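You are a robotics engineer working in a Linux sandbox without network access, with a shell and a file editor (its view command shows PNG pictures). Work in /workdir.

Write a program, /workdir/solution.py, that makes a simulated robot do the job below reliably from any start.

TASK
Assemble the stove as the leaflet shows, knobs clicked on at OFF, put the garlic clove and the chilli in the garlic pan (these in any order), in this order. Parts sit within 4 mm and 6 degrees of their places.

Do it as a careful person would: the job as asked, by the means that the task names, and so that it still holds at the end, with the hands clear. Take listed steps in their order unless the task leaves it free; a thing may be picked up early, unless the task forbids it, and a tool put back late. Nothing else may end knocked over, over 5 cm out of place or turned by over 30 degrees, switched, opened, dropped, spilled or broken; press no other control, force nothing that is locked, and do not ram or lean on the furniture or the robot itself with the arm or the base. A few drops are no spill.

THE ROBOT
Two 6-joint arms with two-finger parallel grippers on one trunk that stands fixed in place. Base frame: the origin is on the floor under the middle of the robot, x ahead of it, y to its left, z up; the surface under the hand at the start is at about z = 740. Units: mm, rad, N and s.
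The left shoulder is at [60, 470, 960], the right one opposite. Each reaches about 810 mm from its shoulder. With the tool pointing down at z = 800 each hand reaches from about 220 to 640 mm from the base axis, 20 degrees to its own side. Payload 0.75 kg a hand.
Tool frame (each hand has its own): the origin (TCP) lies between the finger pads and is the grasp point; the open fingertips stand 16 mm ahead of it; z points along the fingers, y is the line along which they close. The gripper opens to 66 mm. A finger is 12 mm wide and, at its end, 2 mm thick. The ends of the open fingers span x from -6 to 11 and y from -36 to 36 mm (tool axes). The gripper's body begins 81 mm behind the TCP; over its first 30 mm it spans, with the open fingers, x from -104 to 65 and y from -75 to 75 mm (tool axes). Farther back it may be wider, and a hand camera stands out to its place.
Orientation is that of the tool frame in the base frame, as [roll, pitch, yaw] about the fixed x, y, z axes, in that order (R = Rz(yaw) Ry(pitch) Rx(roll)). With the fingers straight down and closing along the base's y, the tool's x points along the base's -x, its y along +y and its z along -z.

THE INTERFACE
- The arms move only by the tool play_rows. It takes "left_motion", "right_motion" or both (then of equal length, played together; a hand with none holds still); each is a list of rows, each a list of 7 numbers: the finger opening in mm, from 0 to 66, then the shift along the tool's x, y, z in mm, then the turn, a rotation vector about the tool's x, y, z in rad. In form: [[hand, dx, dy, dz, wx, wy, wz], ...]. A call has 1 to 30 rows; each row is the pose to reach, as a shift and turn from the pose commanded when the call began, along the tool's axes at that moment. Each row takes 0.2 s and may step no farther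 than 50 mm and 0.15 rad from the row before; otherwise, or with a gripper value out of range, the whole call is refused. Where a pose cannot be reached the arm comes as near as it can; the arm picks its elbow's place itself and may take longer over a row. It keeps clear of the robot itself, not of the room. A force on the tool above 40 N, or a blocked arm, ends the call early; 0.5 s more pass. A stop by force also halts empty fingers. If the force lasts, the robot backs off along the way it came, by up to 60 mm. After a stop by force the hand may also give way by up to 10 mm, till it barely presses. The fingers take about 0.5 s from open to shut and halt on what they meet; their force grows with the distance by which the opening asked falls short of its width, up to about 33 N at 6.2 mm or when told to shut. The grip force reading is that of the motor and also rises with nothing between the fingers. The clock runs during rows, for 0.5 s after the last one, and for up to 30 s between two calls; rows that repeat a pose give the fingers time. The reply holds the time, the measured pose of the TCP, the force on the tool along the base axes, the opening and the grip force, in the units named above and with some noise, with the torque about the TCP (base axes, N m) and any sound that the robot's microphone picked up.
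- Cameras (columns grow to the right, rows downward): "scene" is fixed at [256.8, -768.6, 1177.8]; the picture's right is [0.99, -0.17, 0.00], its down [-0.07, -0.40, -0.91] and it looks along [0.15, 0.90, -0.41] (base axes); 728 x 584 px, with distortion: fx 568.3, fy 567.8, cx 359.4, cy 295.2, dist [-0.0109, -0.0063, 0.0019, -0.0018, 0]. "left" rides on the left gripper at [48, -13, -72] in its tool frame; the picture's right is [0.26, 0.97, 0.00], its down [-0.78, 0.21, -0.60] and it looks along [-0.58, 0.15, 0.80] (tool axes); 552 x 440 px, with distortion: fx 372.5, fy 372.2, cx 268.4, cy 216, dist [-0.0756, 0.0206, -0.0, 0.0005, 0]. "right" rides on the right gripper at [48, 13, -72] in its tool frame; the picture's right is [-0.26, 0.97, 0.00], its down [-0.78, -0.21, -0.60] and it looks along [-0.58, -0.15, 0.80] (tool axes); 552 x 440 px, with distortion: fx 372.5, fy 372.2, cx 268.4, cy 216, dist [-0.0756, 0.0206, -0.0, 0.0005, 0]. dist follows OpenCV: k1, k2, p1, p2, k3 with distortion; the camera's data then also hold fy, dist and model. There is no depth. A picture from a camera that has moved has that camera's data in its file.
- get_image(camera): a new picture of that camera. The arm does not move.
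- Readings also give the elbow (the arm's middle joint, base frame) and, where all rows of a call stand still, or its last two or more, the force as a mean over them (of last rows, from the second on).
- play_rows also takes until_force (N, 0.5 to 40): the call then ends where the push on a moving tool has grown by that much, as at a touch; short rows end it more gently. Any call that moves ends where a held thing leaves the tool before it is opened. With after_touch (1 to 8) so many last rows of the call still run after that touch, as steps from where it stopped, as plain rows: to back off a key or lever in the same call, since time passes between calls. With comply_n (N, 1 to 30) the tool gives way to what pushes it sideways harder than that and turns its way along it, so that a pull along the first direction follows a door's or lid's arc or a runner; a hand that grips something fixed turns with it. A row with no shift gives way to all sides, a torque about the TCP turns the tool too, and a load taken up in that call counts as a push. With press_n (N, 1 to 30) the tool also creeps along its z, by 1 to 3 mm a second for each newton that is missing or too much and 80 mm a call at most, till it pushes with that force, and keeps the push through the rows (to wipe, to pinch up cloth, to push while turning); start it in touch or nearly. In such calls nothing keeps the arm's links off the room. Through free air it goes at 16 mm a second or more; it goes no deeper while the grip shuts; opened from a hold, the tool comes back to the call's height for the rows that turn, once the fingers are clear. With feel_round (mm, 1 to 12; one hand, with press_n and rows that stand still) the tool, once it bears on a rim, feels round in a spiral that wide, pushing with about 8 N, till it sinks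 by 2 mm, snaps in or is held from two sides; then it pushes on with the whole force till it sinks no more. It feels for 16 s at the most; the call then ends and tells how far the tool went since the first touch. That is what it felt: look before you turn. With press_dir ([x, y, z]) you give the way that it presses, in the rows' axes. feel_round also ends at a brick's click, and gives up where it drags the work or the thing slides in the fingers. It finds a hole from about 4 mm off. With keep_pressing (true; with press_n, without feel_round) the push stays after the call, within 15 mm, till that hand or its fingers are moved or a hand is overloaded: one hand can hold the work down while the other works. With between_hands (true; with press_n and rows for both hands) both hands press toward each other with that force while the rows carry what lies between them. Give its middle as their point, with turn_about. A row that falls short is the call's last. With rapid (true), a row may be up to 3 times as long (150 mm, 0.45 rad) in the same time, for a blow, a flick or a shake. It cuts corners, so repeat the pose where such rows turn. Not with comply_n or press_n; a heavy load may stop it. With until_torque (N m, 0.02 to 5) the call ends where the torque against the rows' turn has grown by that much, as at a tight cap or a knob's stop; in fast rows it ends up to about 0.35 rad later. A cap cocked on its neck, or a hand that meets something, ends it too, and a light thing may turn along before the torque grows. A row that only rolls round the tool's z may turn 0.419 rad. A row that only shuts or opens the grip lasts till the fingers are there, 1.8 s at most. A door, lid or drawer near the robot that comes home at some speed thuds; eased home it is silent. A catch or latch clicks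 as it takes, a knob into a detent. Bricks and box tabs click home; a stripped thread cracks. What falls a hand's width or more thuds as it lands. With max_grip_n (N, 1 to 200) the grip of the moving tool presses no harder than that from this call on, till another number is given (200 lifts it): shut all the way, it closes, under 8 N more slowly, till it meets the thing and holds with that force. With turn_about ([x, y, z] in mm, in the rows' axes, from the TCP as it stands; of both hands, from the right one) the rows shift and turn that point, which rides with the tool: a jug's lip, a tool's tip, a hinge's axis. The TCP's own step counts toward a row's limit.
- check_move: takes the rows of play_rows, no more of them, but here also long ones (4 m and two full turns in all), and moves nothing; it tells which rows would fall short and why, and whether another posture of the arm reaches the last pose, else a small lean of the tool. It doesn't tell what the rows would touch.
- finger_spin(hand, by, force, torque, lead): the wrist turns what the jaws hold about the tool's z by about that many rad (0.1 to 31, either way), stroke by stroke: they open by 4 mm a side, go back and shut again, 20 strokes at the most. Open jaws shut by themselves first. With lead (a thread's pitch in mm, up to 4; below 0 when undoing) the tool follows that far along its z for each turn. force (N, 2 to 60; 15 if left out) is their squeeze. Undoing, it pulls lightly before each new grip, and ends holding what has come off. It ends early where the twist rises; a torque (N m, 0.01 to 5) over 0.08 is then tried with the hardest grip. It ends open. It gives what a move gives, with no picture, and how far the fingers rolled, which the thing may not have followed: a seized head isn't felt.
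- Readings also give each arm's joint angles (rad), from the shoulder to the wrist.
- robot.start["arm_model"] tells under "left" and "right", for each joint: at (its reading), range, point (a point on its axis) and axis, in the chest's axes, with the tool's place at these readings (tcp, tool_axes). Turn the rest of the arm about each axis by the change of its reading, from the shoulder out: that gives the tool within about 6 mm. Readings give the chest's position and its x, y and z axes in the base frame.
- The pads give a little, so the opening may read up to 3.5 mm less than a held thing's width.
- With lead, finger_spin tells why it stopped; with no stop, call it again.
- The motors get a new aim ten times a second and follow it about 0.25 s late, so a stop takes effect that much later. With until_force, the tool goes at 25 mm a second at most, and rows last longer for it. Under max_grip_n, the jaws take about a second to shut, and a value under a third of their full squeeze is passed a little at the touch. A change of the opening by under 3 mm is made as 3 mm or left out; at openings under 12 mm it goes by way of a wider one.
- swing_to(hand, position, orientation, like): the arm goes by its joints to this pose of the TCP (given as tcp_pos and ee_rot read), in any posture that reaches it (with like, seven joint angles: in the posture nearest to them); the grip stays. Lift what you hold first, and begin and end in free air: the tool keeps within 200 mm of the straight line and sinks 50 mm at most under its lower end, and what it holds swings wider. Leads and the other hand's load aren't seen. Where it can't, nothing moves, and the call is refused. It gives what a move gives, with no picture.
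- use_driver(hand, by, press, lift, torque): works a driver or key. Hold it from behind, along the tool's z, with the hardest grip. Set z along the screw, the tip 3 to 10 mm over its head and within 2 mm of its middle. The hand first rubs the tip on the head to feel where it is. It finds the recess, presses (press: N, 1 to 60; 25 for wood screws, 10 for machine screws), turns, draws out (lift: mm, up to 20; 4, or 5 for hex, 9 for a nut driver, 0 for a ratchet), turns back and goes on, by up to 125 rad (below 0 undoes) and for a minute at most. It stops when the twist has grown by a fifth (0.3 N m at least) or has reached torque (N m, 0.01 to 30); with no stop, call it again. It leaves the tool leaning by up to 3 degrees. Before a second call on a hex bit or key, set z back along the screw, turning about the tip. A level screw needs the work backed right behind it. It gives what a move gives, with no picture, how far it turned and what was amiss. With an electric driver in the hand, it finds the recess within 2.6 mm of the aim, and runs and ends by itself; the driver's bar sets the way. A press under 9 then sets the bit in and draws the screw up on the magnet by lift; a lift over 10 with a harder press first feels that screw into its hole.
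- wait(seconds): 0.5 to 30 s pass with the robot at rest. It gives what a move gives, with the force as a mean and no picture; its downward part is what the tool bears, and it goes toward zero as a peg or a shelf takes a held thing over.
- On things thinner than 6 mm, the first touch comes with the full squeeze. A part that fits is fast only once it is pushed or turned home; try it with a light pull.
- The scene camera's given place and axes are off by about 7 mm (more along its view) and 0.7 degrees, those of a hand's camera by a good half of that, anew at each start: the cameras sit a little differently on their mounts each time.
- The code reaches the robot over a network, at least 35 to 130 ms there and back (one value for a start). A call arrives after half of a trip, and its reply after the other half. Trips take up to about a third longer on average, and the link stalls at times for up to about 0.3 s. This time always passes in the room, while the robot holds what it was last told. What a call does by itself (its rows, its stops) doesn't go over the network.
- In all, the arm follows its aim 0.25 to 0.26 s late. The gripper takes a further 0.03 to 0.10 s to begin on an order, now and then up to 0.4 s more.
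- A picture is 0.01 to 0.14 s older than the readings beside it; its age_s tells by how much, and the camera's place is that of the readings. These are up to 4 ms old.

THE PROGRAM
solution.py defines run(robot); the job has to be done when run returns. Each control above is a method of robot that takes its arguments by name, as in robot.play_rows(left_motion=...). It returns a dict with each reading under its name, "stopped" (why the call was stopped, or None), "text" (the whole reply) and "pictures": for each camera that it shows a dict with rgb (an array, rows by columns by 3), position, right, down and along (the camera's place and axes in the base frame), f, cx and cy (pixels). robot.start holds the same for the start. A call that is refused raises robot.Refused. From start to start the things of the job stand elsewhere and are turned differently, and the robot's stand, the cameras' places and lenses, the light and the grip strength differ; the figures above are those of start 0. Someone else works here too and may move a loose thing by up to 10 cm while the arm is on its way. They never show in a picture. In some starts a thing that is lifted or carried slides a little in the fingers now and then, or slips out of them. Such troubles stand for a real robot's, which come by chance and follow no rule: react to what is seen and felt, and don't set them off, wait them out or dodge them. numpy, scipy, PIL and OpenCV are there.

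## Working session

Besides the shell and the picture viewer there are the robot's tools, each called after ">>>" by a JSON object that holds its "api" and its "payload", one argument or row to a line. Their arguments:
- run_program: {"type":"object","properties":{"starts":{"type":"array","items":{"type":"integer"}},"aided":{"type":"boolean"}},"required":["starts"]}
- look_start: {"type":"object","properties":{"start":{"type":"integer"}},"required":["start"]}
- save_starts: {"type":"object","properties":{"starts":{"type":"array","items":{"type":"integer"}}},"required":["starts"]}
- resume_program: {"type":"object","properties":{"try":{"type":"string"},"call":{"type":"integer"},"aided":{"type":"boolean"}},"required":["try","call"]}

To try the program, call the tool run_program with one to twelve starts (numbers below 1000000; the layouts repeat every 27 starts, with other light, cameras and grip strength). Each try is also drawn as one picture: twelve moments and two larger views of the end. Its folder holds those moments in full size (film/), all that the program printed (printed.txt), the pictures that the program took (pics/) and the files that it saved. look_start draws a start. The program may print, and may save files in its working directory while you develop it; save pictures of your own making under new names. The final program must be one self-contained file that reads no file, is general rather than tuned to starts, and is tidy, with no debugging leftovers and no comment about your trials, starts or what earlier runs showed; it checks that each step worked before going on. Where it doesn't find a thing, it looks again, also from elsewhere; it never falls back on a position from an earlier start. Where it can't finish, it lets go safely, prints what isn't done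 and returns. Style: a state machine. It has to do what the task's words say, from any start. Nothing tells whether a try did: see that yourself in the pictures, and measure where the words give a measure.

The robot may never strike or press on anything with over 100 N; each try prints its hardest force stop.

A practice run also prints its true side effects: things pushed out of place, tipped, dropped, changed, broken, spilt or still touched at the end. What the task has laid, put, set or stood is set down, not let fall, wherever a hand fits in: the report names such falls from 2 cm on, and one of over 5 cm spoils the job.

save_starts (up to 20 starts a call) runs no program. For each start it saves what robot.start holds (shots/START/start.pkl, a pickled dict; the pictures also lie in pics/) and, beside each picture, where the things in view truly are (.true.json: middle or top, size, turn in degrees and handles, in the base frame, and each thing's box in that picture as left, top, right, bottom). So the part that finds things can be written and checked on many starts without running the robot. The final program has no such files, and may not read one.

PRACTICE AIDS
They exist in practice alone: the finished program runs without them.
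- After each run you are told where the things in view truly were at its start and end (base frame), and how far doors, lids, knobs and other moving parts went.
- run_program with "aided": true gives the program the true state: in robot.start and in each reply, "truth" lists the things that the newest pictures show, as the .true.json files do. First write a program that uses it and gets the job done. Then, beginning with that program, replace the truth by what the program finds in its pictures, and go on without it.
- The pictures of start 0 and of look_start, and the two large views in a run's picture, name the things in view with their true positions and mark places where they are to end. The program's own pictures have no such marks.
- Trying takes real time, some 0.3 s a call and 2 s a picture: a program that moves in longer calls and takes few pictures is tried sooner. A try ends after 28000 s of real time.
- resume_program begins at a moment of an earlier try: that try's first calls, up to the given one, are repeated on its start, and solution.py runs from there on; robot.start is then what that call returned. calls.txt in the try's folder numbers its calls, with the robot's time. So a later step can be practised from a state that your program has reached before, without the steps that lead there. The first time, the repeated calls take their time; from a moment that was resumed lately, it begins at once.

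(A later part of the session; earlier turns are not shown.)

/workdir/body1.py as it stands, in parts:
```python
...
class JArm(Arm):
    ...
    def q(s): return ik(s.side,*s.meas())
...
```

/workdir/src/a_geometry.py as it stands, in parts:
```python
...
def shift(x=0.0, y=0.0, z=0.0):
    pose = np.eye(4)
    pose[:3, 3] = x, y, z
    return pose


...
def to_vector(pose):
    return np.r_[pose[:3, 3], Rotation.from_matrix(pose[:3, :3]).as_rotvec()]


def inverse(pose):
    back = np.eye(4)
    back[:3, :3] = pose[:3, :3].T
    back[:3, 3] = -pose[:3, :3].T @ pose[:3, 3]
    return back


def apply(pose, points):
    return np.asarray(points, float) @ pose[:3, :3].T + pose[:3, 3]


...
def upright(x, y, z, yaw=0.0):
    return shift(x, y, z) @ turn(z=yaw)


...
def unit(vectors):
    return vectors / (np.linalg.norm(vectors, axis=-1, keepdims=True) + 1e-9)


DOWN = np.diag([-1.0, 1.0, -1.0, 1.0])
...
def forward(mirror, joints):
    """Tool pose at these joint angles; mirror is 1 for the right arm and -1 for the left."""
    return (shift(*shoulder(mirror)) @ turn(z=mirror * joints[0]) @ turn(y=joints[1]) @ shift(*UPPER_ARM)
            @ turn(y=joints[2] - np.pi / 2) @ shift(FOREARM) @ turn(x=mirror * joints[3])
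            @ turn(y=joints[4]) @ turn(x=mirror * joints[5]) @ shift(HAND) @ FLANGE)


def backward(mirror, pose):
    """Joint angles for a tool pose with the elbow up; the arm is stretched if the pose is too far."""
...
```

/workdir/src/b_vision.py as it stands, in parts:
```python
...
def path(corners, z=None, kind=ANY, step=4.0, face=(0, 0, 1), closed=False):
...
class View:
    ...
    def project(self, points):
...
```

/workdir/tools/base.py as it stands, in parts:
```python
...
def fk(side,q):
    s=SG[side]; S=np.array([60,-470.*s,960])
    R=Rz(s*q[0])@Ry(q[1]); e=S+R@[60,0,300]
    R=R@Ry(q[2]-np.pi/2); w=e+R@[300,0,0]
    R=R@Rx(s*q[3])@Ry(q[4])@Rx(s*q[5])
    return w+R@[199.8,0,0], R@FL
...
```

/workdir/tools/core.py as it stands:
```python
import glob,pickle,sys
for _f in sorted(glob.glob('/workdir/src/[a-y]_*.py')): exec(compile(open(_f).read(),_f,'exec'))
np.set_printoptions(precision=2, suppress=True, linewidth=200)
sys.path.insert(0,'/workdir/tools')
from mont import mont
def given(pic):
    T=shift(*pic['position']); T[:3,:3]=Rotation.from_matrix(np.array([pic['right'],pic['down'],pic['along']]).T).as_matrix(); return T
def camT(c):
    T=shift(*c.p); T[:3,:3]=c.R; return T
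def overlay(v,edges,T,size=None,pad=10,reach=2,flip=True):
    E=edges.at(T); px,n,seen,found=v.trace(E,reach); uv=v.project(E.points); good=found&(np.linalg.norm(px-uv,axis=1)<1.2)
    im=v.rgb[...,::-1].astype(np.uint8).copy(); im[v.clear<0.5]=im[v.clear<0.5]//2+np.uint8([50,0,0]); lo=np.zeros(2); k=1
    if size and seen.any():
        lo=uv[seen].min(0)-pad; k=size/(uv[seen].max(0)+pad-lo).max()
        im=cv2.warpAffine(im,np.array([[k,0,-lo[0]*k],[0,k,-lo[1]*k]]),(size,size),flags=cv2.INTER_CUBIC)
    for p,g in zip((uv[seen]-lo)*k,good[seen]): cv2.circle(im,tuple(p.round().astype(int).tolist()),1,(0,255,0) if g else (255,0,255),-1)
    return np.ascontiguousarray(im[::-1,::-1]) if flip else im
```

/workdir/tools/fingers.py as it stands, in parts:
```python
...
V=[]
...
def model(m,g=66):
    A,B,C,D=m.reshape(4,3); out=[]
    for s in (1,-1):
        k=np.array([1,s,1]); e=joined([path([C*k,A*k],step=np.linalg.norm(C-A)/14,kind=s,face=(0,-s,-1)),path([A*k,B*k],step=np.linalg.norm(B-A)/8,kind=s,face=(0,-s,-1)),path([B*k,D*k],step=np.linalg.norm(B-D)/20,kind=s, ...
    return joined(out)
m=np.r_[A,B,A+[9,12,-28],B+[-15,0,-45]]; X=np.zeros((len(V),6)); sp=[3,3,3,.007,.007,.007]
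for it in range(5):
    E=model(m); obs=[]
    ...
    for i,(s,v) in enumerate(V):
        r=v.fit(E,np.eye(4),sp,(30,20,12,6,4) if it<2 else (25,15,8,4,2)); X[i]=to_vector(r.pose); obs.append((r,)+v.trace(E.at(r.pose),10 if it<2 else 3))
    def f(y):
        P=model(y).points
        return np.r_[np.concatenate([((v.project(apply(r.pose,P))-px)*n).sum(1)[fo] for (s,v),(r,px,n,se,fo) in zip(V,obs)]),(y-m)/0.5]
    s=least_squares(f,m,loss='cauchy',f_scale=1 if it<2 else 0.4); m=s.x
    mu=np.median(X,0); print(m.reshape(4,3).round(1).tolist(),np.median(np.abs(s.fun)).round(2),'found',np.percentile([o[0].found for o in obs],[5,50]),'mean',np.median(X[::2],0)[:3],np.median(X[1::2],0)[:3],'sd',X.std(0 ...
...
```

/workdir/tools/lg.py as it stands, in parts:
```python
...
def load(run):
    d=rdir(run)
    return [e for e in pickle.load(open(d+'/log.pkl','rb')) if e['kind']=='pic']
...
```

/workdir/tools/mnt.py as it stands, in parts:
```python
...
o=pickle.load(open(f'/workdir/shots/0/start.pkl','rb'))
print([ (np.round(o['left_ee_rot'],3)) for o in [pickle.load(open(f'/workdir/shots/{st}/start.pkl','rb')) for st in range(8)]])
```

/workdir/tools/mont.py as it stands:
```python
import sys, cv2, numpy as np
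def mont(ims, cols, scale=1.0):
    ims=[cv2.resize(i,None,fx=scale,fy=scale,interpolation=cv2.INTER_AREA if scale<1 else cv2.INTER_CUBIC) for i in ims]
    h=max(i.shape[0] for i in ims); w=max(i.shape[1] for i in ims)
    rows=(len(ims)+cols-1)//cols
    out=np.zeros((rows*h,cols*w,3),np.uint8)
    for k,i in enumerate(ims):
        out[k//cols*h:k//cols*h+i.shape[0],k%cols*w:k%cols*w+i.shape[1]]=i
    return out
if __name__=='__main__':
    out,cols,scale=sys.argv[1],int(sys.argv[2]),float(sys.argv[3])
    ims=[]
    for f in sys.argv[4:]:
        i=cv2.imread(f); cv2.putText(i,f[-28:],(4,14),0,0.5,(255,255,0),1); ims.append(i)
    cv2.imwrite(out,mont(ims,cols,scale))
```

View /workdir/view/b.png

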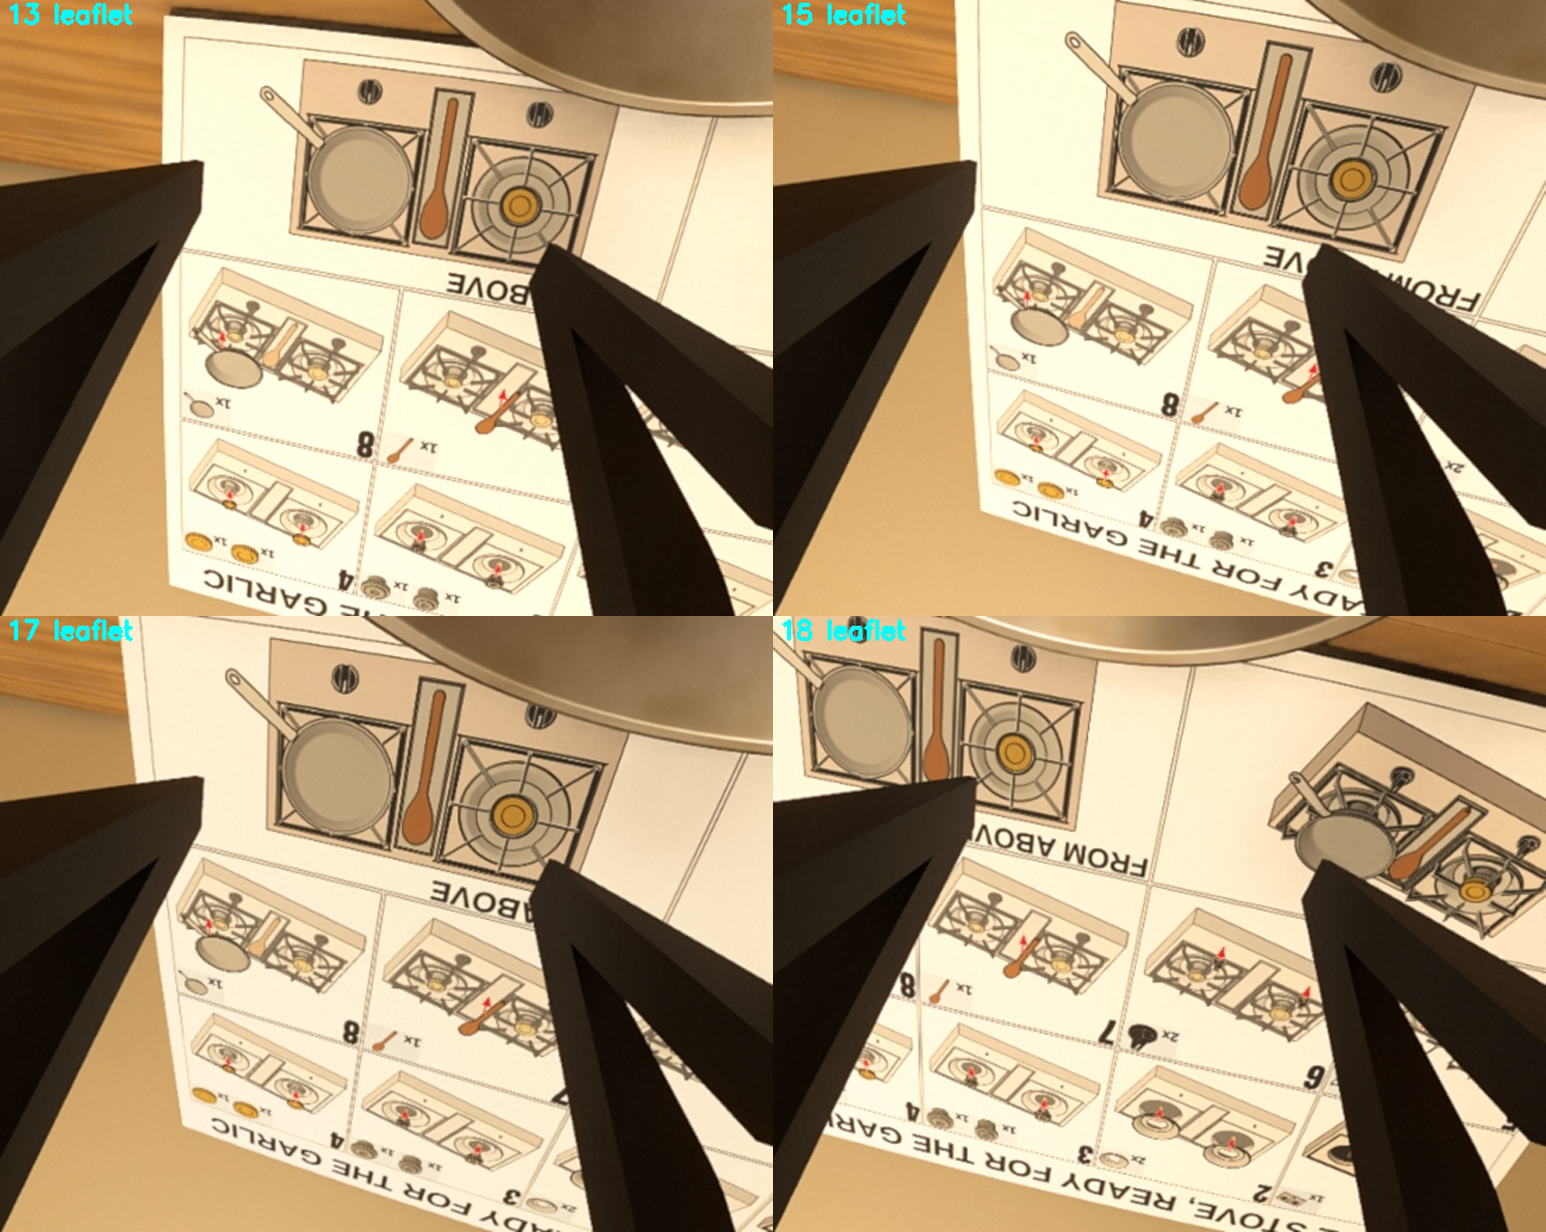

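```bash
cd /workdir && python3 - <<'E'
import re
s=open('tools/fingers.py').read()
s=s.replace("kind=s,","kind=-s,")
s=s.replace("m=np.r_[A,B,A+[9,12,-28],B+[-15,0,-45]]","""def edge(a0,a1,b0,b1,z):
    v=V[0][1]
    def d(p,u0,u1):
        u0,u1=np.array(u0,float),np.array(u1,float); t=unit(u1-u0); q=v.project(p)-u0; return t[0]*q[1]-t[1]*q[0]
    s=least_squares(lambda p:[d(np.array([p[0],-p[1],z]),a0,a1),d(np.array([p[0],p[1],z]),b0,b1)],[5,33.]); print(s.x,z); return np.r_[s.x,z]
C=edge((144,115),(0,137),(394,174),(552,280),-8); D=edge((144,143),(0,425),(378,203),(422,440),-25)
m=np.r_[A,B,C,D]""")
open('tools/fingers.py','w').write(s)
E
cd tools && time python3 fingers.py
```

```text
[ 7.78 33.63 14.86] [ 0.14 -0.62 -0.17  0.68]
[-1.15 33.3  15.19] [-0.65  2.89  0.74 -3.17]
[ 8.99 50.61] -8
[-17.5   37.89] -25
[[6.8, 34.4, 15.8], [-2.7, 33.8, 14.5], [11.4, 24.2, 17.9], [-17.0, 37.6, -25.1]] 0.42 found [0.52 0.61] mean [-0.11 -0.18  3.38] [ 1.27 -1.31  4.3 ] sd [3.38 1.93 3.87 2.84 2.99 4.09]
[[7.3, 34.1, 18.6], [-1.9, 33.9, 18.3], [13.0, 24.3, 21.3], [-15.8, 37.6, -21.7]] 0.14 found [0.64 0.67] mean [-1.19 -0.22 -1.17] [ 0.12 -1.56  0.86] sd [3.38 1.93 4.28 3.54 1.57 3.18]
[[7.2, 34.1, 18.0], [-2.1, 33.9, 17.7], [12.8, 24.3, 20.6], [-16.0, 37.6, -22.3]] 0.1 found [0.65 0.69] mean [-1.02 -0.21 -0.59] [ 0.29 -1.55  1.45] sd [3.28 1.88 4.41 3.67 2.44 3.  ]
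[[7.2, 34.1, 18.0], [-2.1, 33.9, 17.7], [12.8, 24.3, 20.6], [-15.9, 37.6, -22.3]] 0.1 found [0.65 0.69] mean [-1.07 -0.21 -0.61] [ 0.24 -1.54  1.43] sd [3.28 1.88 4.41 3.66 2.44 2.89]
[[7.3, 34.0, 17.9], [-2.1, 33.9, 17.7], [12.8, 24.3, 20.5], [-15.9, 37.6, -22.3]] 0.1 found [0.65 0.69] mean [-1.06 -0.21 -0.6 ] [ 0.26 -1.54  1.43] sd [3.29 1.89 4.36 3.67 2.34 3.03]
[[-1.11  0.3  -0.99  0.   -0.   -0.01]
 [ 4.13  2.33 -4.18 -0.01  0.    0.01]]
[[-1.06 -1.63 -2.88  0.01  0.   -0.  ]
 [-1.25 -1.67  2.69  0.   -0.   -0.  ]]
[[ 0.69 -0.08 -2.46  0.   -0.   -0.  ]
 [-4.83  3.72  3.05  0.   -0.   -0.  ]]
[[ 3.71 -0.74 -5.43  0.    0.    0.  ]
 [ 2.71  1.01 -2.7  -0.   -0.   -0.  ]]
real	0m7.822s
user	0m9.729s
sys	0m0.467s
```

View /workdir/view/a.png

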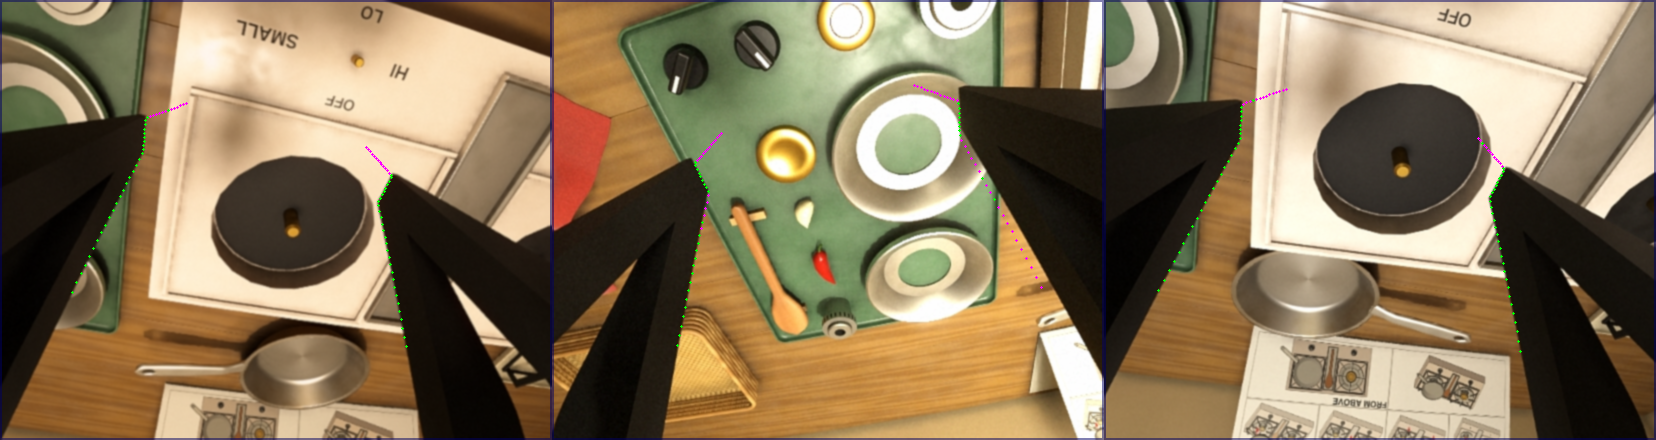

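```bash
cd /workdir && python3 - <<'E'
s=open('tools/fingers.py').read()
s=s.replace("face=(0,-s,-1)","face=(0.5,0,-1)")
s=s.replace("(y-m)/0.5]","(y-m)/np.array([.5,.5,.5,.5,.5,.5,.5,.5,.001,.5,.5,.001])]")
s=s.replace("(30,20,12,6,4) if it<2 else (25,15,8,4,2)","(35,25,16,10,6,4) if it<2 else (35,25,16,8,4,2)")
s=s.replace("loss='cauchy',f_scale=1 if it<2 else 0.4)","loss='soft_l1',f_scale=0.4)")
s=s.replace("(y-m)/np.array([.5,.5,.5,.5,.5,.5,.5,.5,.001,.5,.5,.001])]","(y-m)/np.array([.5,.5,.5,.5,.5,.5,.5,.5,1e-5,.5,.5,1e-5])]")
s=s.replace("range(5)","range(8)")
open('tools/fingers.py','w').write(s)
E
cd tools && time python3 fingers.py
```

```text
[ 7.78 33.63 14.86] [ 0.14 -0.62 -0.17  0.68]
[-1.15 33.3  15.19] [-0.65  2.89  0.74 -3.17]
[ 8.99 50.61] -8
[-17.5   37.89] -25
[[7.1, 34.2, 15.2], [-2.7, 33.8, 14.3], [11.8, 45.0, -8.0], [-16.9, 37.6, -25.0]] 0.43 found [0.53 0.61] mean [-0.1  -0.18  3.38] [ 1.27 -1.31  4.29] sd [3.38 1.93 3.88 2.85 2.94 4.1 ]
[[8.3, 34.2, 18.7], [-1.9, 33.9, 18.0], [12.8, 45.1, -4.4], [-15.7, 37.6, -21.4]] 0.13 found [0.95 0.99] mean [-1.18 -0.2  -0.92] [ 0.16 -1.56  1.06] sd [3.4  1.93 4.28 3.22 1.95 4.66]
[[8.2, 34.2, 17.8], [-2.0, 33.9, 17.1], [12.7, 45.0, -5.4], [-15.7, 37.5, -22.4]] 0.11 found [0.94 0.99] mean [-1.12 -0.2  -0.04] [ 0.23 -1.54  1.98] sd [3.4  1.93 4.29 3.53 2.65 4.88]
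[[8.2, 34.2, 17.8], [-2.0, 33.9, 17.1], [12.8, 44.9, -5.4], [-15.7, 37.5, -22.4]] 0.11 found [0.94 0.99] mean [-1.11 -0.2  -0.01] [ 0.23 -1.54  2.  ] sd [3.4  1.93 4.29 3.51 2.69 4.85]
[[8.2, 34.2, 17.8], [-2.0, 33.9, 17.1], [12.8, 44.9, -5.4], [-15.6, 37.5, -22.4]] 0.11 found [0.94 0.99] mean [-1.11 -0.2  -0.01] [ 0.23 -1.54  2.01] sd [3.4  1.93 4.29 3.51 2.7  4.85]
[[8.2, 34.2, 17.8], [-2.0, 33.9, 17.1], [12.8, 44.8, -5.4], [-15.6, 37.5, -22.4]] 0.11 found [0.94 0.99] mean [-1.11 -0.21 -0.01] [ 0.23 -1.53  2.01] sd [3.4  1.92 4.29 3.52 2.69 4.84]
[[8.2, 34.2, 17.8], [-2.0, 33.9, 17.1], [12.8, 44.8, -5.4], [-15.6, 37.5, -22.4]] 0.11 found [0.94 0.99] mean [-1.11 -0.21 -0.01] [ 0.23 -1.53  2.01] sd [3.4  1.92 4.29 3.51 2.69 4.84]
[[8.2, 34.2, 17.8], [-2.0, 33.9, 17.1], [12.8, 44.7, -5.4], [-15.6, 37.5, -22.4]] 0.11 found [0.94 0.99] mean [-1.11 -0.21 -0.01] [ 0.23 -1.53  2.01] sd [3.39 1.92 4.29 3.52 2.7  4.84]
[[-1.11  0.31 -0.49  0.    0.   -0.  ]
 [ 5.93  2.81 -3.72  0.    0.01 -0.01]]
[[-1.21 -1.67 -2.53  0.01 -0.   -0.  ]
 [-1.28 -1.68  3.15  0.   -0.   -0.  ]]
[[ 0.66 -0.1  -1.98  0.   -0.   -0.  ]
 [-4.8   3.68  3.58  0.    0.   -0.  ]]
[[ 3.78 -0.67 -4.84  0.    0.    0.01]
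 [ 2.66  0.99 -2.25 -0.   -0.   -0.  ]]
real	0m10.934s
user	0m12.188s
sys	0m0.416s
```

View /workdir/view/a.png

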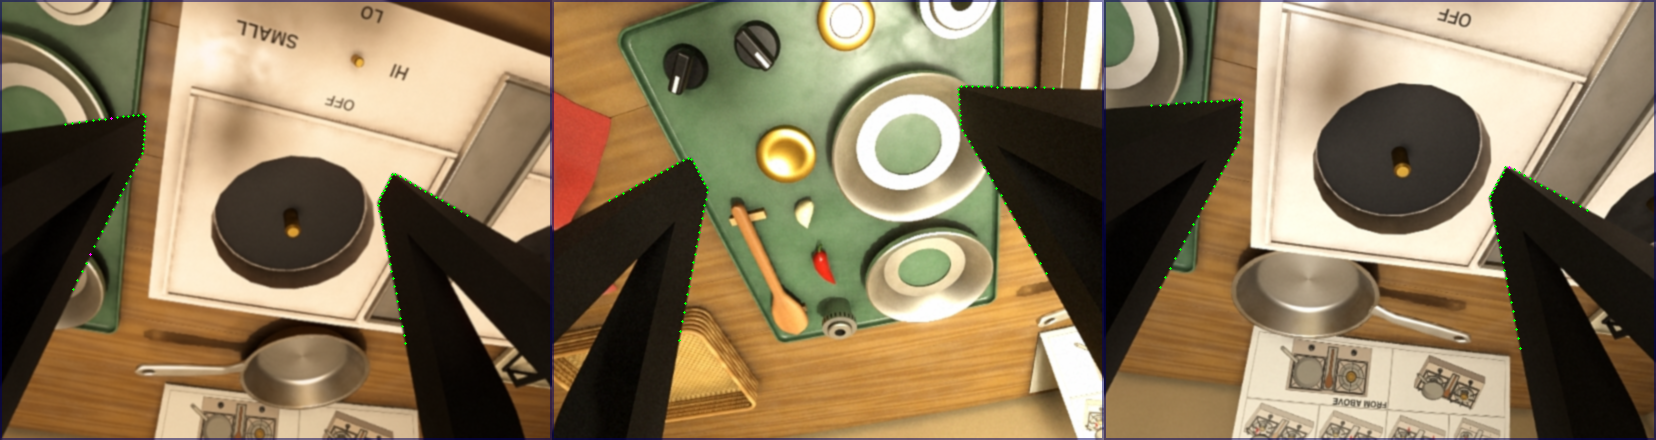

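```bash
cd /workdir
cat > tools/lay.py <<'E'
from core import *
import json
def truth(st):
    out={}
    for f in glob.glob(f'/workdir/shots/{st}/pics/*.true.json'):
        for t in json.load(open(f))['things']:
            c=t.get('centre',t.get('top')); l=out.setdefault(t['name'],[])
            if not any(np.allclose(c,o[:3],atol=3) for o in l): l.append(np.r_[c,t['yaw']])
    return out
if __name__=='__main__':
  SL,SR=np.array([60,470]),np.array([60,-470]); d=lambda p,s:int(np.linalg.norm(p[:2]-s))
  for st in range(27):
    t=truth(st); s=t['table stove body'][0]; S=upright(s[0],s[1],810,np.radians(s[3]+90))
    g=lambda n:[(int(p[0]),int(p[1])) for p in t.get(n,[])]
    print(st,s[[0,1]].astype(int),int(s[3]+90),'R>well',d(apply(S,[35,-130,0]),SR),'R>panel',d(apply(S,[-105,-200,0]),SR),'L>panel',d(apply(S,[-105,-200,0]),SL),'L>well',d(apply(S,[35,-130,0]),SL),'Lh',g('large burner head'),'Sh',g('small burner head'),[d(p,SR) for p in t.get('small burner head',[])],'pan',g('pan'),[int(p[3]) for p in t.get('pan',[])],[d(p,SL) for p in t.get('pan',[])],'sup',[d(p,SL) for p in t.get('pan support',[])],'bowl',[d(p,SR) for p in t.get('drip bowl',[])])
E
cd tools && python3 lay.py
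```

```text
0 [429 287] 1 R>well 747 R>panel 616 L>panel 468 L>well 512 Lh [(330, -31)] Sh [(665, -200)] [662] pan [(717, 257)] [-91] [690] sup [580, 396] bowl [688, 556]
1 [411 182] -4 R>well 642 R>panel 515 L>panel 533 L>well 564 Lh [(333, -130)] Sh [(670, -295)] [634] pan [(705, 257)] [-90] [679] sup [561, 360] bowl [641, 495]
2 [367 240] 0 R>well 673 R>panel 548 L>panel 475 L>well 496 Lh [(283, -80)] Sh [(620, -245)] [603] pan [(663, 269)] [-91] [635] sup [525, 338] bowl [624, 490]
3 [397 248] -4 R>well 689 R>panel 569 L>panel 468 L>well 507 Lh [(291, -74)] Sh [(616, -262)] [593] pan [(660, 240)] [-90] [642] sup [518, 326] bowl [619, 491]
4 [463 279] -1 R>well 756 R>panel 624 L>panel 488 L>well 541 Lh [(333, -30)] Sh [(670, -195)] [669] pan [(710, 290)] [-90] [674] sup [575, 394] bowl [693, 560]
5 [450 289] 3 R>well 764 R>panel 627 L>panel 486 L>well 530 Lh [(333, -30)] Sh [(670, -195)] [669] pan [(708, 287)] [-90] [673] sup [585, 398] bowl [693, 560]
6 [385 251] 1 R>well 693 R>panel 565 L>panel 476 L>well 502 Lh [(283, -80)] Sh [(620, -245)] [603] pan [(662, 251)] [-93] [640] sup [513, 332] bowl [624, 490]
7 [411 294] -5 R>well 734 R>panel 617 L>panel 431 L>well 485 Lh [(338, -25)] Sh [(662, -214)] [654] pan [(713, 274)] [-89] [681] sup [587, 401] bowl [685, 558]
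8 [415 281] 2 R>well 736 R>panel 604 L>panel 469 L>well 506 Lh [(335, -28)] Sh [(669, -199)] [666] pan [(705, 268)] [-89] [675] sup [579, 390] bowl [692, 561]
9 [443 282] 4 R>well 756 R>panel 618 L>panel 491 L>well 530 Lh [(330, -33)] Sh [(669, -195)] [668] pan [(710, 290)] [-90] [674] sup [584, 393] bowl [690, 557]
10 [408 325] -1 R>well 765 R>panel 643 L>panel 418 L>well 470 Lh [(283, 20)] Sh [(620, -145)] [647] pan [(664, 305)] [-89] [626] sup [543, 368] bowl [684, 564]
11 [429 275] -1 R>well 734 R>panel 605 L>panel 471 L>well 517 Lh [(333, -30)] Sh [(670, -195)] [669] pan [(709, 278)] [-91] [676] sup [580, 393] bowl [693, 560]
12 [359 227] -1 R>well 656 R>panel 534 L>panel 480 L>well 499 Lh [(283, -80)] Sh [(620, -245)] [603] pan [(657, 250)] [-89] [636] sup [522, 330] bowl [624, 490]
13 [434 195] 3 R>well 679 R>panel 538 L>panel 555 L>well 579 Lh [(337, -133)] Sh [(664, -317)] [623] pan [(704, 198)] [-86] [699] sup [561, 360] bowl [633, 490]
14 [409 279] -1 R>well 726 R>panel 601 L>panel 457 L>well 499 Lh [(340, -37)] Sh [(668, -220)] [657] pan [(715, 294)] [-94] [678] sup [575, 383] bowl [684, 554]
15 [460 276] -1 R>well 752 R>panel 620 L>panel 488 L>well 540 Lh [(336, -64)] Sh [(673, -229)] [658] pan [(707, 305)] [-90] [667] sup [589, 406] bowl [677, 539]
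16 [409 231] 1 R>well 689 R>panel 557 L>panel 505 L>well 533 Lh [(283, -80)] Sh [(620, -245)] [603] pan [(660, 213)] [-88] [652] sup [515, 318] bowl [624, 490]
17 [442 302] 1 R>well 767 R>panel 635 L>panel 464 L>well 514 Lh [(339, -35)] Sh [(667, -217)] [657] pan [(706, 306)] [-91] [666] sup [587, 405] bowl [684, 555]
18 [373 140] 6 R>well 604 R>panel 461 L>panel 586 L>well 581 Lh [(283, -180)] Sh [(620, -345)] [573] pan [(665, 121)] [-92] [698] sup [504, 301] bowl [574, 425]
19 [432 283] 1 R>well 745 R>panel 613 L>panel 473 L>well 517 Lh [(335, -29)] Sh [(661, -216)] [652] pan [(713, 314)] [-94] [671] sup [574, 397] bowl [681, 555]
20 [404 174] -1 R>well 636 R>panel 504 L>panel 547 L>well 569 Lh [(281, -137)] Sh [(614, -311)] [576] pan [(666, 177)] [-93] [673] sup [510, 311] bowl [587, 446]
21 [407 200] -2 R>well 657 R>panel 528 L>panel 522 L>well 550 Lh [(336, -131)] Sh [(663, -316)] [622] pan [(708, 227)] [-95] [692] sup [548, 348] bowl [633, 490]
22 [411 298] 3 R>well 750 R>panel 618 L>panel 456 L>well 494 Lh [(333, -30)] Sh [(670, -195)] [669] pan [(710, 290)] [-90] [674] sup [587, 400] bowl [693, 560]
23 [437 345] 4 R>well 806 R>panel 672 L>panel 438 L>well 490 Lh [(335, 20)] Sh [(667, -156)] [683] pan [(706, 185)] [89] [706] sup [607, 428] bowl [717, 594]
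24 [362 301] -1 R>well 722 R>panel 604 L>panel 415 L>well 449 Lh [(283, -30)] Sh [(620, -195)] [623] pan [(661, 293)] [-91] [626] sup [533, 351] bowl [653, 526]
25 [417 206] -1 R>well 670 R>panel 538 L>panel 524 L>well 554 Lh [(334, -123)] Sh [(669, -292)] [634] pan [(708, 229)] [-87] [691] sup [559, 358] bowl [644, 499]
26 [431 299] 1 R>well 758 R>panel 627 L>panel 460 L>well 506 Lh [(338, -28)] Sh [(666, -210)] [659] pan [(713, 292)] [-93] [676] sup [588, 405] bowl [687, 559]
```

```bash
cd /workdir && head -c 5000 runs/005_start1/out.txt; python3 - <<'E'
import pickle
L=pickle.load(open('/workdir/runs/005_start1/log.pkl','rb'))
m=[e for e in L if e['kind']=='move'][3]
print(m['o']['text']); print([k for k in m['o']])
p=[e for e in L if e['kind']=='pic'][0]['pic']; print({k:v for k,v in p.items() if k!='rgb'})
E
head -20 runs/005_start1/calls.txt | cut -c1-200
```

```text
swing 1.3 ight_joint angles: [0.559, -0.087, 0.0, 1.897, 0.0, 1.358, 0.552]|right_elbow: [88.0, -453.0, 1263.9]|chest position: [0.1, -0.2, 960.1]|chest axes: [[1.0, 0.0, 0.0], [0.0, 1.0, 0.0], [0.0, 0.0, 1.0]] [-3. 23. -3. -1.  5. -9.]
swing 2.8 ight_joint angles: [0.559, -0.089, 0.0, 1.901, 0.0, 1.354, 0.552]|right_elbow: [88.0, -453.0, 1263.9]|chest position: [0.1, -0.2, 960.1]|chest axes: [[1.0, 0.0, 0.0], [0.0, 1.0, 0.0], [0.0, 0.0, 1.0]] [ 4. 27.  1.  1. -0.  2.]
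unreach [ 384.779   23.471 1050.089]
left 8 err [-2.5  1.5 -9.6] eq [ 2. 11. 17.  2.  2.  3.] d [ 1  1 -1  1  1 -1] mv [ 235.  262. -508.   28.  345. -458.] lag [-4.  1. 27. -2. -6.  7.]
unreach [ 383.188   13.501 1018.022]
left 8 err [ 2.7  0.6 -3.3] eq [ -3.  19. -27.  -3.  11.   0.] d [-1  1 -1  1  1  1] mv [-134.  530. -623.  378.  284.  690.] lag [ 3. 20.  1. -6.  5. -4.]
left 7 err [ -3.    1.3 -15. ] eq [  1.  20.  16.   7. -11.  -2.] d [ 1 -1  1 -1 -1  1] mv [ 311. -502.  898. -590. -768.  225.] lag [-3. 30.  6. 11. -3. -6.]
left 1 err [-1.3  3.1 -6.1] eq [ 2.  2. 17. -6. -4.  2.] d [-1 -1 -1 -1  1  1] mv [  0. -18.   1. -13.   7.   4.] lag [ 5. 32. 17.  5.  1. -3.]
left 1 err [-1.9  0.7 -1.6] eq [-1. -1.  5.  9.  0. -6.] d [-1 -1 -1  1  1 -1] mv [ -3.  -3. -11.  15.   4.  -8.] lag [ 4. 32. 23.  4.  1.  1.]
left 1 err [0.9 0.7 0.2] eq [-1. -3.  5. -3. -5. -1.] d [ 0  0 -1 -1  0  1] mv [ -1.  -3.  -0. -12.  -5.   5.] lag [ 4. 29. 28.  2. -4. -4.]
left 1 err [ 1.8 -1.8  4.4] eq [ -1.  -2. -10.  -1.   1.   2.] d [ 1  1 -1  1  1  0] mv [ -0.   1. -15.   2.   6.   3.] lag [-4. 17. 17.  2.  2. -1.]
left 7 err [1.9 3.7 3.2] eq [ -6. -22.  23. -12. -19.   1.] d [-1  1 -1  1  1 -1] mv [-495.  164. -591.  459.  804. -431.] lag [ -1.  -5.  41. -10. -17.   2.]
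left 8 err [-0.3  2.1  3.2] eq [ -4. -14.   6.   0.  -4.   2.] d [ 1 -1  1 -1 -1 -1] mv [ 105. -539.  832. -262. -492. -704.] lag [-7. 18. 12.  2. -7.  4.]
left 13 err [-0.4 -4.9  0.9] eq [  8.  10. -19.   2.   5.  -1.] d [-1  1 -1  1 -1  1] mv [ -87.  388. -477.  273.  113. 1121.] lag [ 7.  5. 22. -8. -2. -4.]
left 1 err [ 2.8 -0.3 -2.1] eq [ -5.  14. -14.   4.   6.   0.] d [-1 -1  1 -1 -1  0] mv [-13.   4.   5.   2.   1.   1.] lag [ 2. 32. -2.  6.  4. -3.]
left 1 err [-0.1  0.  -1.7] eq [ 3. -1.  6. -7. -6.  5.] d [ 1 -1  1 -1 -1  0] mv [  8. -14.  20. -11. -12.   5.] lag [-5. 31.  4. -1. -2.  1.]
left 1 err [-3.2  0.2  2.8] eq [ 3. -2. -5.  4. 16.  4.] d [-1  0 -1  1  1 -1] mv [ -0.  -1. -11.  11.  22.  -1.] lag [ 4. 30. 17. -4. -0.  8.]
left 1 err [-0.5 -1.1 -0.5] eq [ 2.  2. -2.  2.  0. -2.] d [-1  1  1 -1 -1 -1] mv [ -1.   4.   3.  -2. -16.  -7.] lag [ 6.  7.  2.  1. -2.  6.]
left 6 err [1.3 0.1 0.9] eq [-2. -3. -0. -0. -4.  2.] d [ 1  1  1 -1  1 -1] mv [ -14.   60.  169.   21.   46. -531.] lag [-7.  4.  2.  1. -5.  8.]
left 7 err [-1.1 -1.1  2.6] eq [ -2.  -4.  -5.  13.   6. -11.] d [ 1 -1  1 -1 -1  1] mv [ 330. -417.  576. -474. -662.  398.] lag [ -8.  27.  -3.  14.   4. -15.]
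left 6 err [-0.4  1.1 -0.3] eq [-1. -2.  5. -3. -1. -1.] d [-1  1 -1  1  1 -1] mv [-561.  250. -662.  344.  885. -590.] lag [ 6.  2. 21. -8. -5.  7.]
left 1 err [ 0.2 -0.3  0.7] eq [-1.  3. -6.  3.  5. -2.] d [ 0  1 -1  1  0  0] mv [ -0.   5. -10.   7.   6.  -2.] lag [ 5.  5. 16. -4.  0.  5.]
left 1 err [ 1.4  1.9 -2.1] eq [ -0.   2.   3. -12.  -4.   9.] d [ 0 -1  1 -1 -1  1] mv [  0.  -0.   8. -15.  -9.  11.] lag [ 6. 29. -1.  2.  0. -6.]
left 1 err [-0.   0.9 -0.1] eq [-2.  1. -0. -1.  3.  3.] d [ 0 -1 -1  1  1 -1] mv [-1. -1. -3. 11.  7. -5.] lag [ 5. 30. 16. -5. -2. 10.]
left 1 err [-0.4 -2.3  0.7] eq [ 5. -0. -3.  1. -2. -6.] d [ 1  0  0  0 -1 -1] mv [ 7. -1. -2.  2. -5. -9.] lag [-3. 29. 13. -3. -2.  4.]
left 8 err [-0.9  0.4  2.7] eq [ 2. -6. -3. -2.  6.  7.] d [-1 -1  1 -1 -1 -1] mv [  19. -486.  633. -202. -412. -703.] lag [ 7. 24. -4. -0.  5. 11.]
left 13 err [-0.   0.8 -0.8] eq [-3. -1.  4.  2. -2. -6.] d [-1  1 -1  1 -1  1] mv [ -40.  368. -368.  265.   93. 1150.] lag [  4.   4.  19.  -3.   2. -12.]
left 6 err [-0.2  0.6 -0.9] eq [-1.  2.  1. -1.  1. -2.] d [ 1  1  1 -1  1 -1] mv [  -4.   94.  142.  -49.   45. -521.] lag [-4.  7. -3. -1. -1.  9.]
left 1 err [-1.2  0.9 -2.1] eq [-1. -0.  9. -1. -5.  3.] d [ 0 -1  0  0 -1  1] mv [ 0. -3.  8. -0. -6.  5.] lag [-4. 24.  5. -1. -2. -9.]
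left 1 err [0.2 0.4 1.5] eq [-0. -3. -1. -2.  2. -7.] d [ 0  0 -1  0  1 -1] mv [  0.  -3. -10.  -1.   7. -10.] lag [-3. 21. 18. -2.  1.  2.]
left 1 err [0.5 0.2 2. ] eq [ 0. -3. -4. -2.  4. -0.] d [ 0  1  0  1 -1  1] mv [ 1.  1. -3. -1.  2.  7.] lag [ -3.   4.  15.  -5.   2. -10.]
left 1 err [-0.8  0.2 -0.7] eq [-1. -2.  6.  2. -4.  4.] d [ 0  1  1  1 -1  0] mv [-1.  1. 10.  4. -8.  4.] lag [-4.  2.  3. -3. -2. -6.]
left 8 err [-0.  -0.6  2.7] eq [-5. -5. -5. 12.  5. -7.] d [ 1 -1  1 -1 -1  1] mv [ 287. -509.  591. -331. -702.  373.] lag [ -9.  19.  -2.  12.   4. -17.]
left 3 err [-1.7  1.1 -1.6] eq [-0. -4. 11. -1. -7.  1.] d [-1  1 -1  1  1 -1] mv [-223.  303. -373.  139.  225. -293.] lag [ 4. -2. 30. -4. -6.  3.]
leftclock: 9.9
left_tcp_pos: [295.8, 35.4, 939.4]
left_ee_rot: [3.126, 0.199, 3.137]
left_contact_force: [0.4, -2.4, -2.0]
left_ft_torque: [0.01, 0.08, -0.02]
left_gripper_width: 66.1
left_grasp_force: 0.1
left_joint angles: [1.148, 0.463, 0.0, 1.333, -0.195, 1.283, 1.194]
left_elbow: [137.1, 298.9, 1201.9]
right_tcp_pos: [330.0, -301.2, 992.7]
right_ee_rot: [-3.128, -0.021, -3.136]
right_contact_force: [2.6, 0.7, 0.9]
right_ft_torque: [-0.02, 0.07, 0.06]
right_gripper_width: 66.1
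right_grasp_force: 0.2
right_joint angles: [0.559, -0.091, 0.0, 1.902, 0.0, 1.354, 0.553]
right_elbow: [86.9, -453.1, 1264.0]
left joints allow a turn about the tool's z of: [4.189, -1.745]
chest position: [0.1, -0.2, 960.1]
chest axes: [[1.0, 0.0, 0.0], [0.0, 1.0, 0.0], [0.0, 0.0, 1.0]]
['stopped', 'text', 'clock', 'left_tcp_pos', 'left_ee_rot', 'left_contact_force', 'left_ft_torque', 'left_gripper_width', 'left_grasp_force', 'left_joint angles', 'left_elbow', 'right_tcp_pos', 'right_ee_rot', 'right_contact_force', 'right_ft_torque', 'right_gripper_width', 'right_grasp_force', 'right_joint angles', 'right_elbow', "left joints allow a turn about the tool's z of", 'chest position', 'chest axes', 'truth']
{'position': array([ 276.8,  102.2, 1103.4]), 'right': array([0.4299, 0.902 , 0.0394]), 'down': array([ 0.7759, -0.3914,  0.4946]), 'along': array([ 0.4616, -0.1821, -0.8683]), 'f': 372.5, 'cx': 268.4, 'cy': 216.0, 'fy': 372.2, 'dist': array([-0.0756,  0.0206, -0.    ,  0.0005,  0.    ]), 'model': 'radial', 'age_s': 0.104}
1 1.3 s swing_to
2 2.8 s swing_to
3 4.9 s play_rows
4 5.0 s get_image
5 7.1 s play_rows
6 7.2 s get_image
7 9.2 s play_rows
8 9.9 s play_rows
9 10.7 s play_rows
10 11.4 s play_rows
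11 12.2 s play_rows
12 12.3 s get_image
13 14.2 s play_rows
14 14.3 s get_image
15 16.7 s play_rows
16 16.7 s get_image
17 19.9 s play_rows
18 20.6 s play_rows
19 21.4 s play_rows
20 22.3 s play_rows
```

```bash
cd /workdir && cat > tools/idn.py <<'E'

import pickle
def run(robot):
    log=[]; mirror=-1
    def pose(o): 
        T=shift(*o['left_tcp_pos']); T[:3,:3]=Rotation.from_euler('xyz',o['left_ee_rot']).as_matrix(); return T
    state={}
    def play(qs,tag):
        T0=forward(mirror,state['q'])
        o=robot.play_rows(left_motion=[[66.0]+to_vector(inverse(T0)@forward(mirror,q)).tolist() for q in qs]); state['q']=qs[-1]
        log.append((tag,o['clock'],qs[-1],backward(mirror,pose(o)),o['left_contact_force'],o['left_joint angles']))
    def wait(t,tag='wait'):
        o=robot.wait(seconds=t); log.append((tag,o['clock'],state['q'],backward(mirror,pose(o)),o['left_contact_force'],o['left_joint angles']))
    robot.swing_to(hand='right',position=[330,-300,1000],orientation=[np.pi,0,np.pi])
    for P in ([450,150,900],[330,420,900]):
        robot.swing_to(hand='left',position=P,orientation=[np.pi,0,np.pi]); q=state['q']=backward(mirror,shift(*P)@DOWN)
        one=np.array([1,1,-1,1,1,1.])
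        play([q-one*0.02*k for k in range(1,5)],'away')
        play([q-one*0.02*k for k in (3,2,1,0)],'back')
        for t in (0.5,0.5,1,3): wait(t)
        for k in range(1,6): play([q+one*0.002*k],'fwd')
        for k in range(1,14): play([q+one*(0.010-0.003*k)],'rev')
        for t in (0.5,2): wait(t)
        for k in range(1,14): play([q+one*(-0.029+0.003*k)],'fwd')
        amp=np.array([6,13,13,5,5,6])*1e-3
        for sgn in (1,-1):
            play([q+sgn*one*0.02*k for k in (1,2,2,2)],'away')
            play([q+sgn*one*0.02]+[q]*2,'back')
            play([q-sgn*one*amp*a for a in (1.2,1.2,-1.1,-1.1,1,1,-0.9,-0.9,0.7,-0.5,0)],'dither')
            wait(2)
            play([q+sgn*one*0.02*k for k in (1,2,2,2)],'away')
            play([q+sgn*one*0.02]+[q-sgn*one*amp]*3+[q],'centre')
            wait(2)
    pickle.dump(log,open('log.pkl','wb'))
E
cat src/a_geometry.py tools/idn.py > solution.py; python3 - <<'E'
import sys; sys.path.insert(0,'/workdir/tools')
from core import *
import base
for s,m in (('left',-1),('right',1)):
    q=np.array([0.5,0.3,1.4,0.3,1.2,-0.7]); T=forward(m,q); p,R=base.fk(s,q); print(np.abs(T[:3,3]-p).max(),np.abs(T[:3,:3]-R).max(),backward(m,T)-q)
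E
```

```text
0.0 5.551115123125783e-17 [ 0. -0.  0.  0. -0.  0.]
0.0 5.551115123125783e-17 [ 0. -0.  0.  0. -0.  0.]
```

>>> {"api": "run_program", "payload": {
  "starts": [0,1],
  "aided": true
}}

```text
start 0: the program ran to its end; ended at 140 s after 109 calls; force stops 0; side effects: none; picture: runs/007_start0/film.png
truly, at the start (base frame, mm): table stove body middle [429.0, 287.0, 780.0], turned -89.0 degrees; drip bowl middle [627.0, -80.0, 757.0], turned -91.0 degrees; large burner head middle [330.0, -31.0, 766.0], turned -91.0 degrees; large burner cap middle [430.0, -194.0, 749.0], turned -91.0 degrees; pan support middle [605.0, 669.0, 761.0], turned -93.0 degrees; drip bowl middle [455.0, -78.0, 757.0], turned -91.0 degrees; small burner head middle [665.0, -200.0, 766.0], turned -91.0 degrees; small burner cap middle [329.0, -111.0, 749.0], turned -91.0 degrees; pan support middle [397.0, 679.0, 761.0], turned -93.0 degrees; stirring spoon middle [575.0, -262.0, 757.0], turned -91.0 degrees; garlic pan middle [717.0, 193.0, 770.0], turned -91.0 degrees; stove knob middle [328.0, -186.0, 756.0], turned -66.0 degrees; stove knob middle [327.0, -251.0, 756.0], turned -131.0 degrees; garlic clove middle [501.0, -198.0, 753.0], turned -21.0 degrees; pan top [717.0, 257.0, 744.0], turned -91.0 degrees; chilli middle [586.0, -198.0, 752.0], turned 4.0 degrees
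truly, at the end (base frame, mm): table stove body middle [429.0, 287.0, 780.0], turned -89.0 degrees; drip bowl middle [627.0, -80.0, 757.0], turned -91.0 degrees; large burner head middle [330.0, -31.0, 766.0], turned -91.0 degrees; large burner cap middle [430.0, -194.0, 749.0], turned -91.0 degrees; pan support middle [605.0, 669.0, 761.0], turned -93.0 degrees; drip bowl middle [455.0, -78.0, 757.0], turned -91.0 degrees; small burner head middle [665.0, -200.0, 766.0], turned -91.0 degrees; small burner cap middle [329.0, -111.0, 749.0], turned -91.0 degrees; pan support middle [397.0, 679.0, 761.0], turned -93.0 degrees; stirring spoon middle [575.0, -262.0, 757.0], turned -91.0 degrees; garlic pan middle [717.0, 193.0, 770.0], turned -91.0 degrees; stove knob middle [328.0, -186.0, 756.0], turned -66.0 degrees; stove knob middle [327.0, -251.0, 756.0], turned -131.0 degrees; garlic clove middle [501.0, -198.0, 753.0], turned -21.0 degrees; pan top [717.0, 257.0, 744.0], turned -91.0 degrees; chilli middle [586.0, -198.0, 752.0], turned 4.0 degrees

start 1: the program ran to its end; ended at 132 s after 109 calls; force stops 0; side effects: none; picture: runs/007_start1/film.png
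truly, at the start (base frame, mm): table stove body middle [411.0, 182.0, 780.0], turned -94.0 degrees; drip bowl middle [630.0, -175.0, 757.0], turned -90.0 degrees; large burner head middle [333.0, -130.0, 766.0], turned -90.0 degrees; large burner cap middle [435.0, -292.0, 749.0], turned -90.0 degrees; pan support middle [610.0, 584.0, 761.0], turned -90.0 degrees; drip bowl middle [458.0, -175.0, 757.0], turned -90.0 degrees; small burner head middle [670.0, -295.0, 766.0], turned -90.0 degrees; small burner cap middle [333.0, -210.0, 749.0], turned -90.0 degrees; pan support middle [402.0, 583.0, 761.0], turned -90.0 degrees; stirring spoon middle [581.0, -358.0, 757.0], turned -90.0 degrees; garlic pan middle [706.0, 193.0, 770.0], turned -90.0 degrees; stove knob middle [333.0, -285.0, 756.0], turned -65.0 degrees; stove knob middle [333.0, -350.0, 756.0], turned -130.0 degrees; garlic clove middle [506.0, -295.0, 753.0], turned -20.0 degrees; pan top [705.0, 257.0, 744.0], turned -90.0 degrees; chilli middle [591.0, -294.0, 752.0], turned 5.0 degrees
truly, at the end (base frame, mm): table stove body middle [411.0, 182.0, 780.0], turned -94.0 degrees; drip bowl middle [630.0, -175.0, 757.0], turned -90.0 degrees; large burner head middle [333.0, -130.0, 766.0], turned -90.0 degrees; large burner cap middle [435.0, -292.0, 749.0], turned -90.0 degrees; pan support middle [610.0, 584.0, 761.0], turned -90.0 degrees; drip bowl middle [458.0, -175.0, 757.0], turned -90.0 degrees; small burner head middle [670.0, -295.0, 766.0], turned -90.0 degrees; small burner cap middle [333.0, -210.0, 749.0], turned -90.0 degrees; pan support middle [402.0, 583.0, 761.0], turned -90.0 degrees; stirring spoon middle [581.0, -358.0, 757.0], turned -90.0 degrees; garlic pan middle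 [706.0, 193.0, 770.0], turned -90.0 degrees; stove knob middle [333.0, -285.0, 756.0], turned -65.0 degrees; stove knob middle [333.0, -350.0, 756.0], turned -130.0 degrees; garlic clove middle [506.0, -295.0, 753.0], turned -20.0 degrees; pan top [705.0, 257.0, 744.0], turned -90.0 degrees; chilli middle [591.0, -294.0, 752.0], turned 5.0 degrees
```

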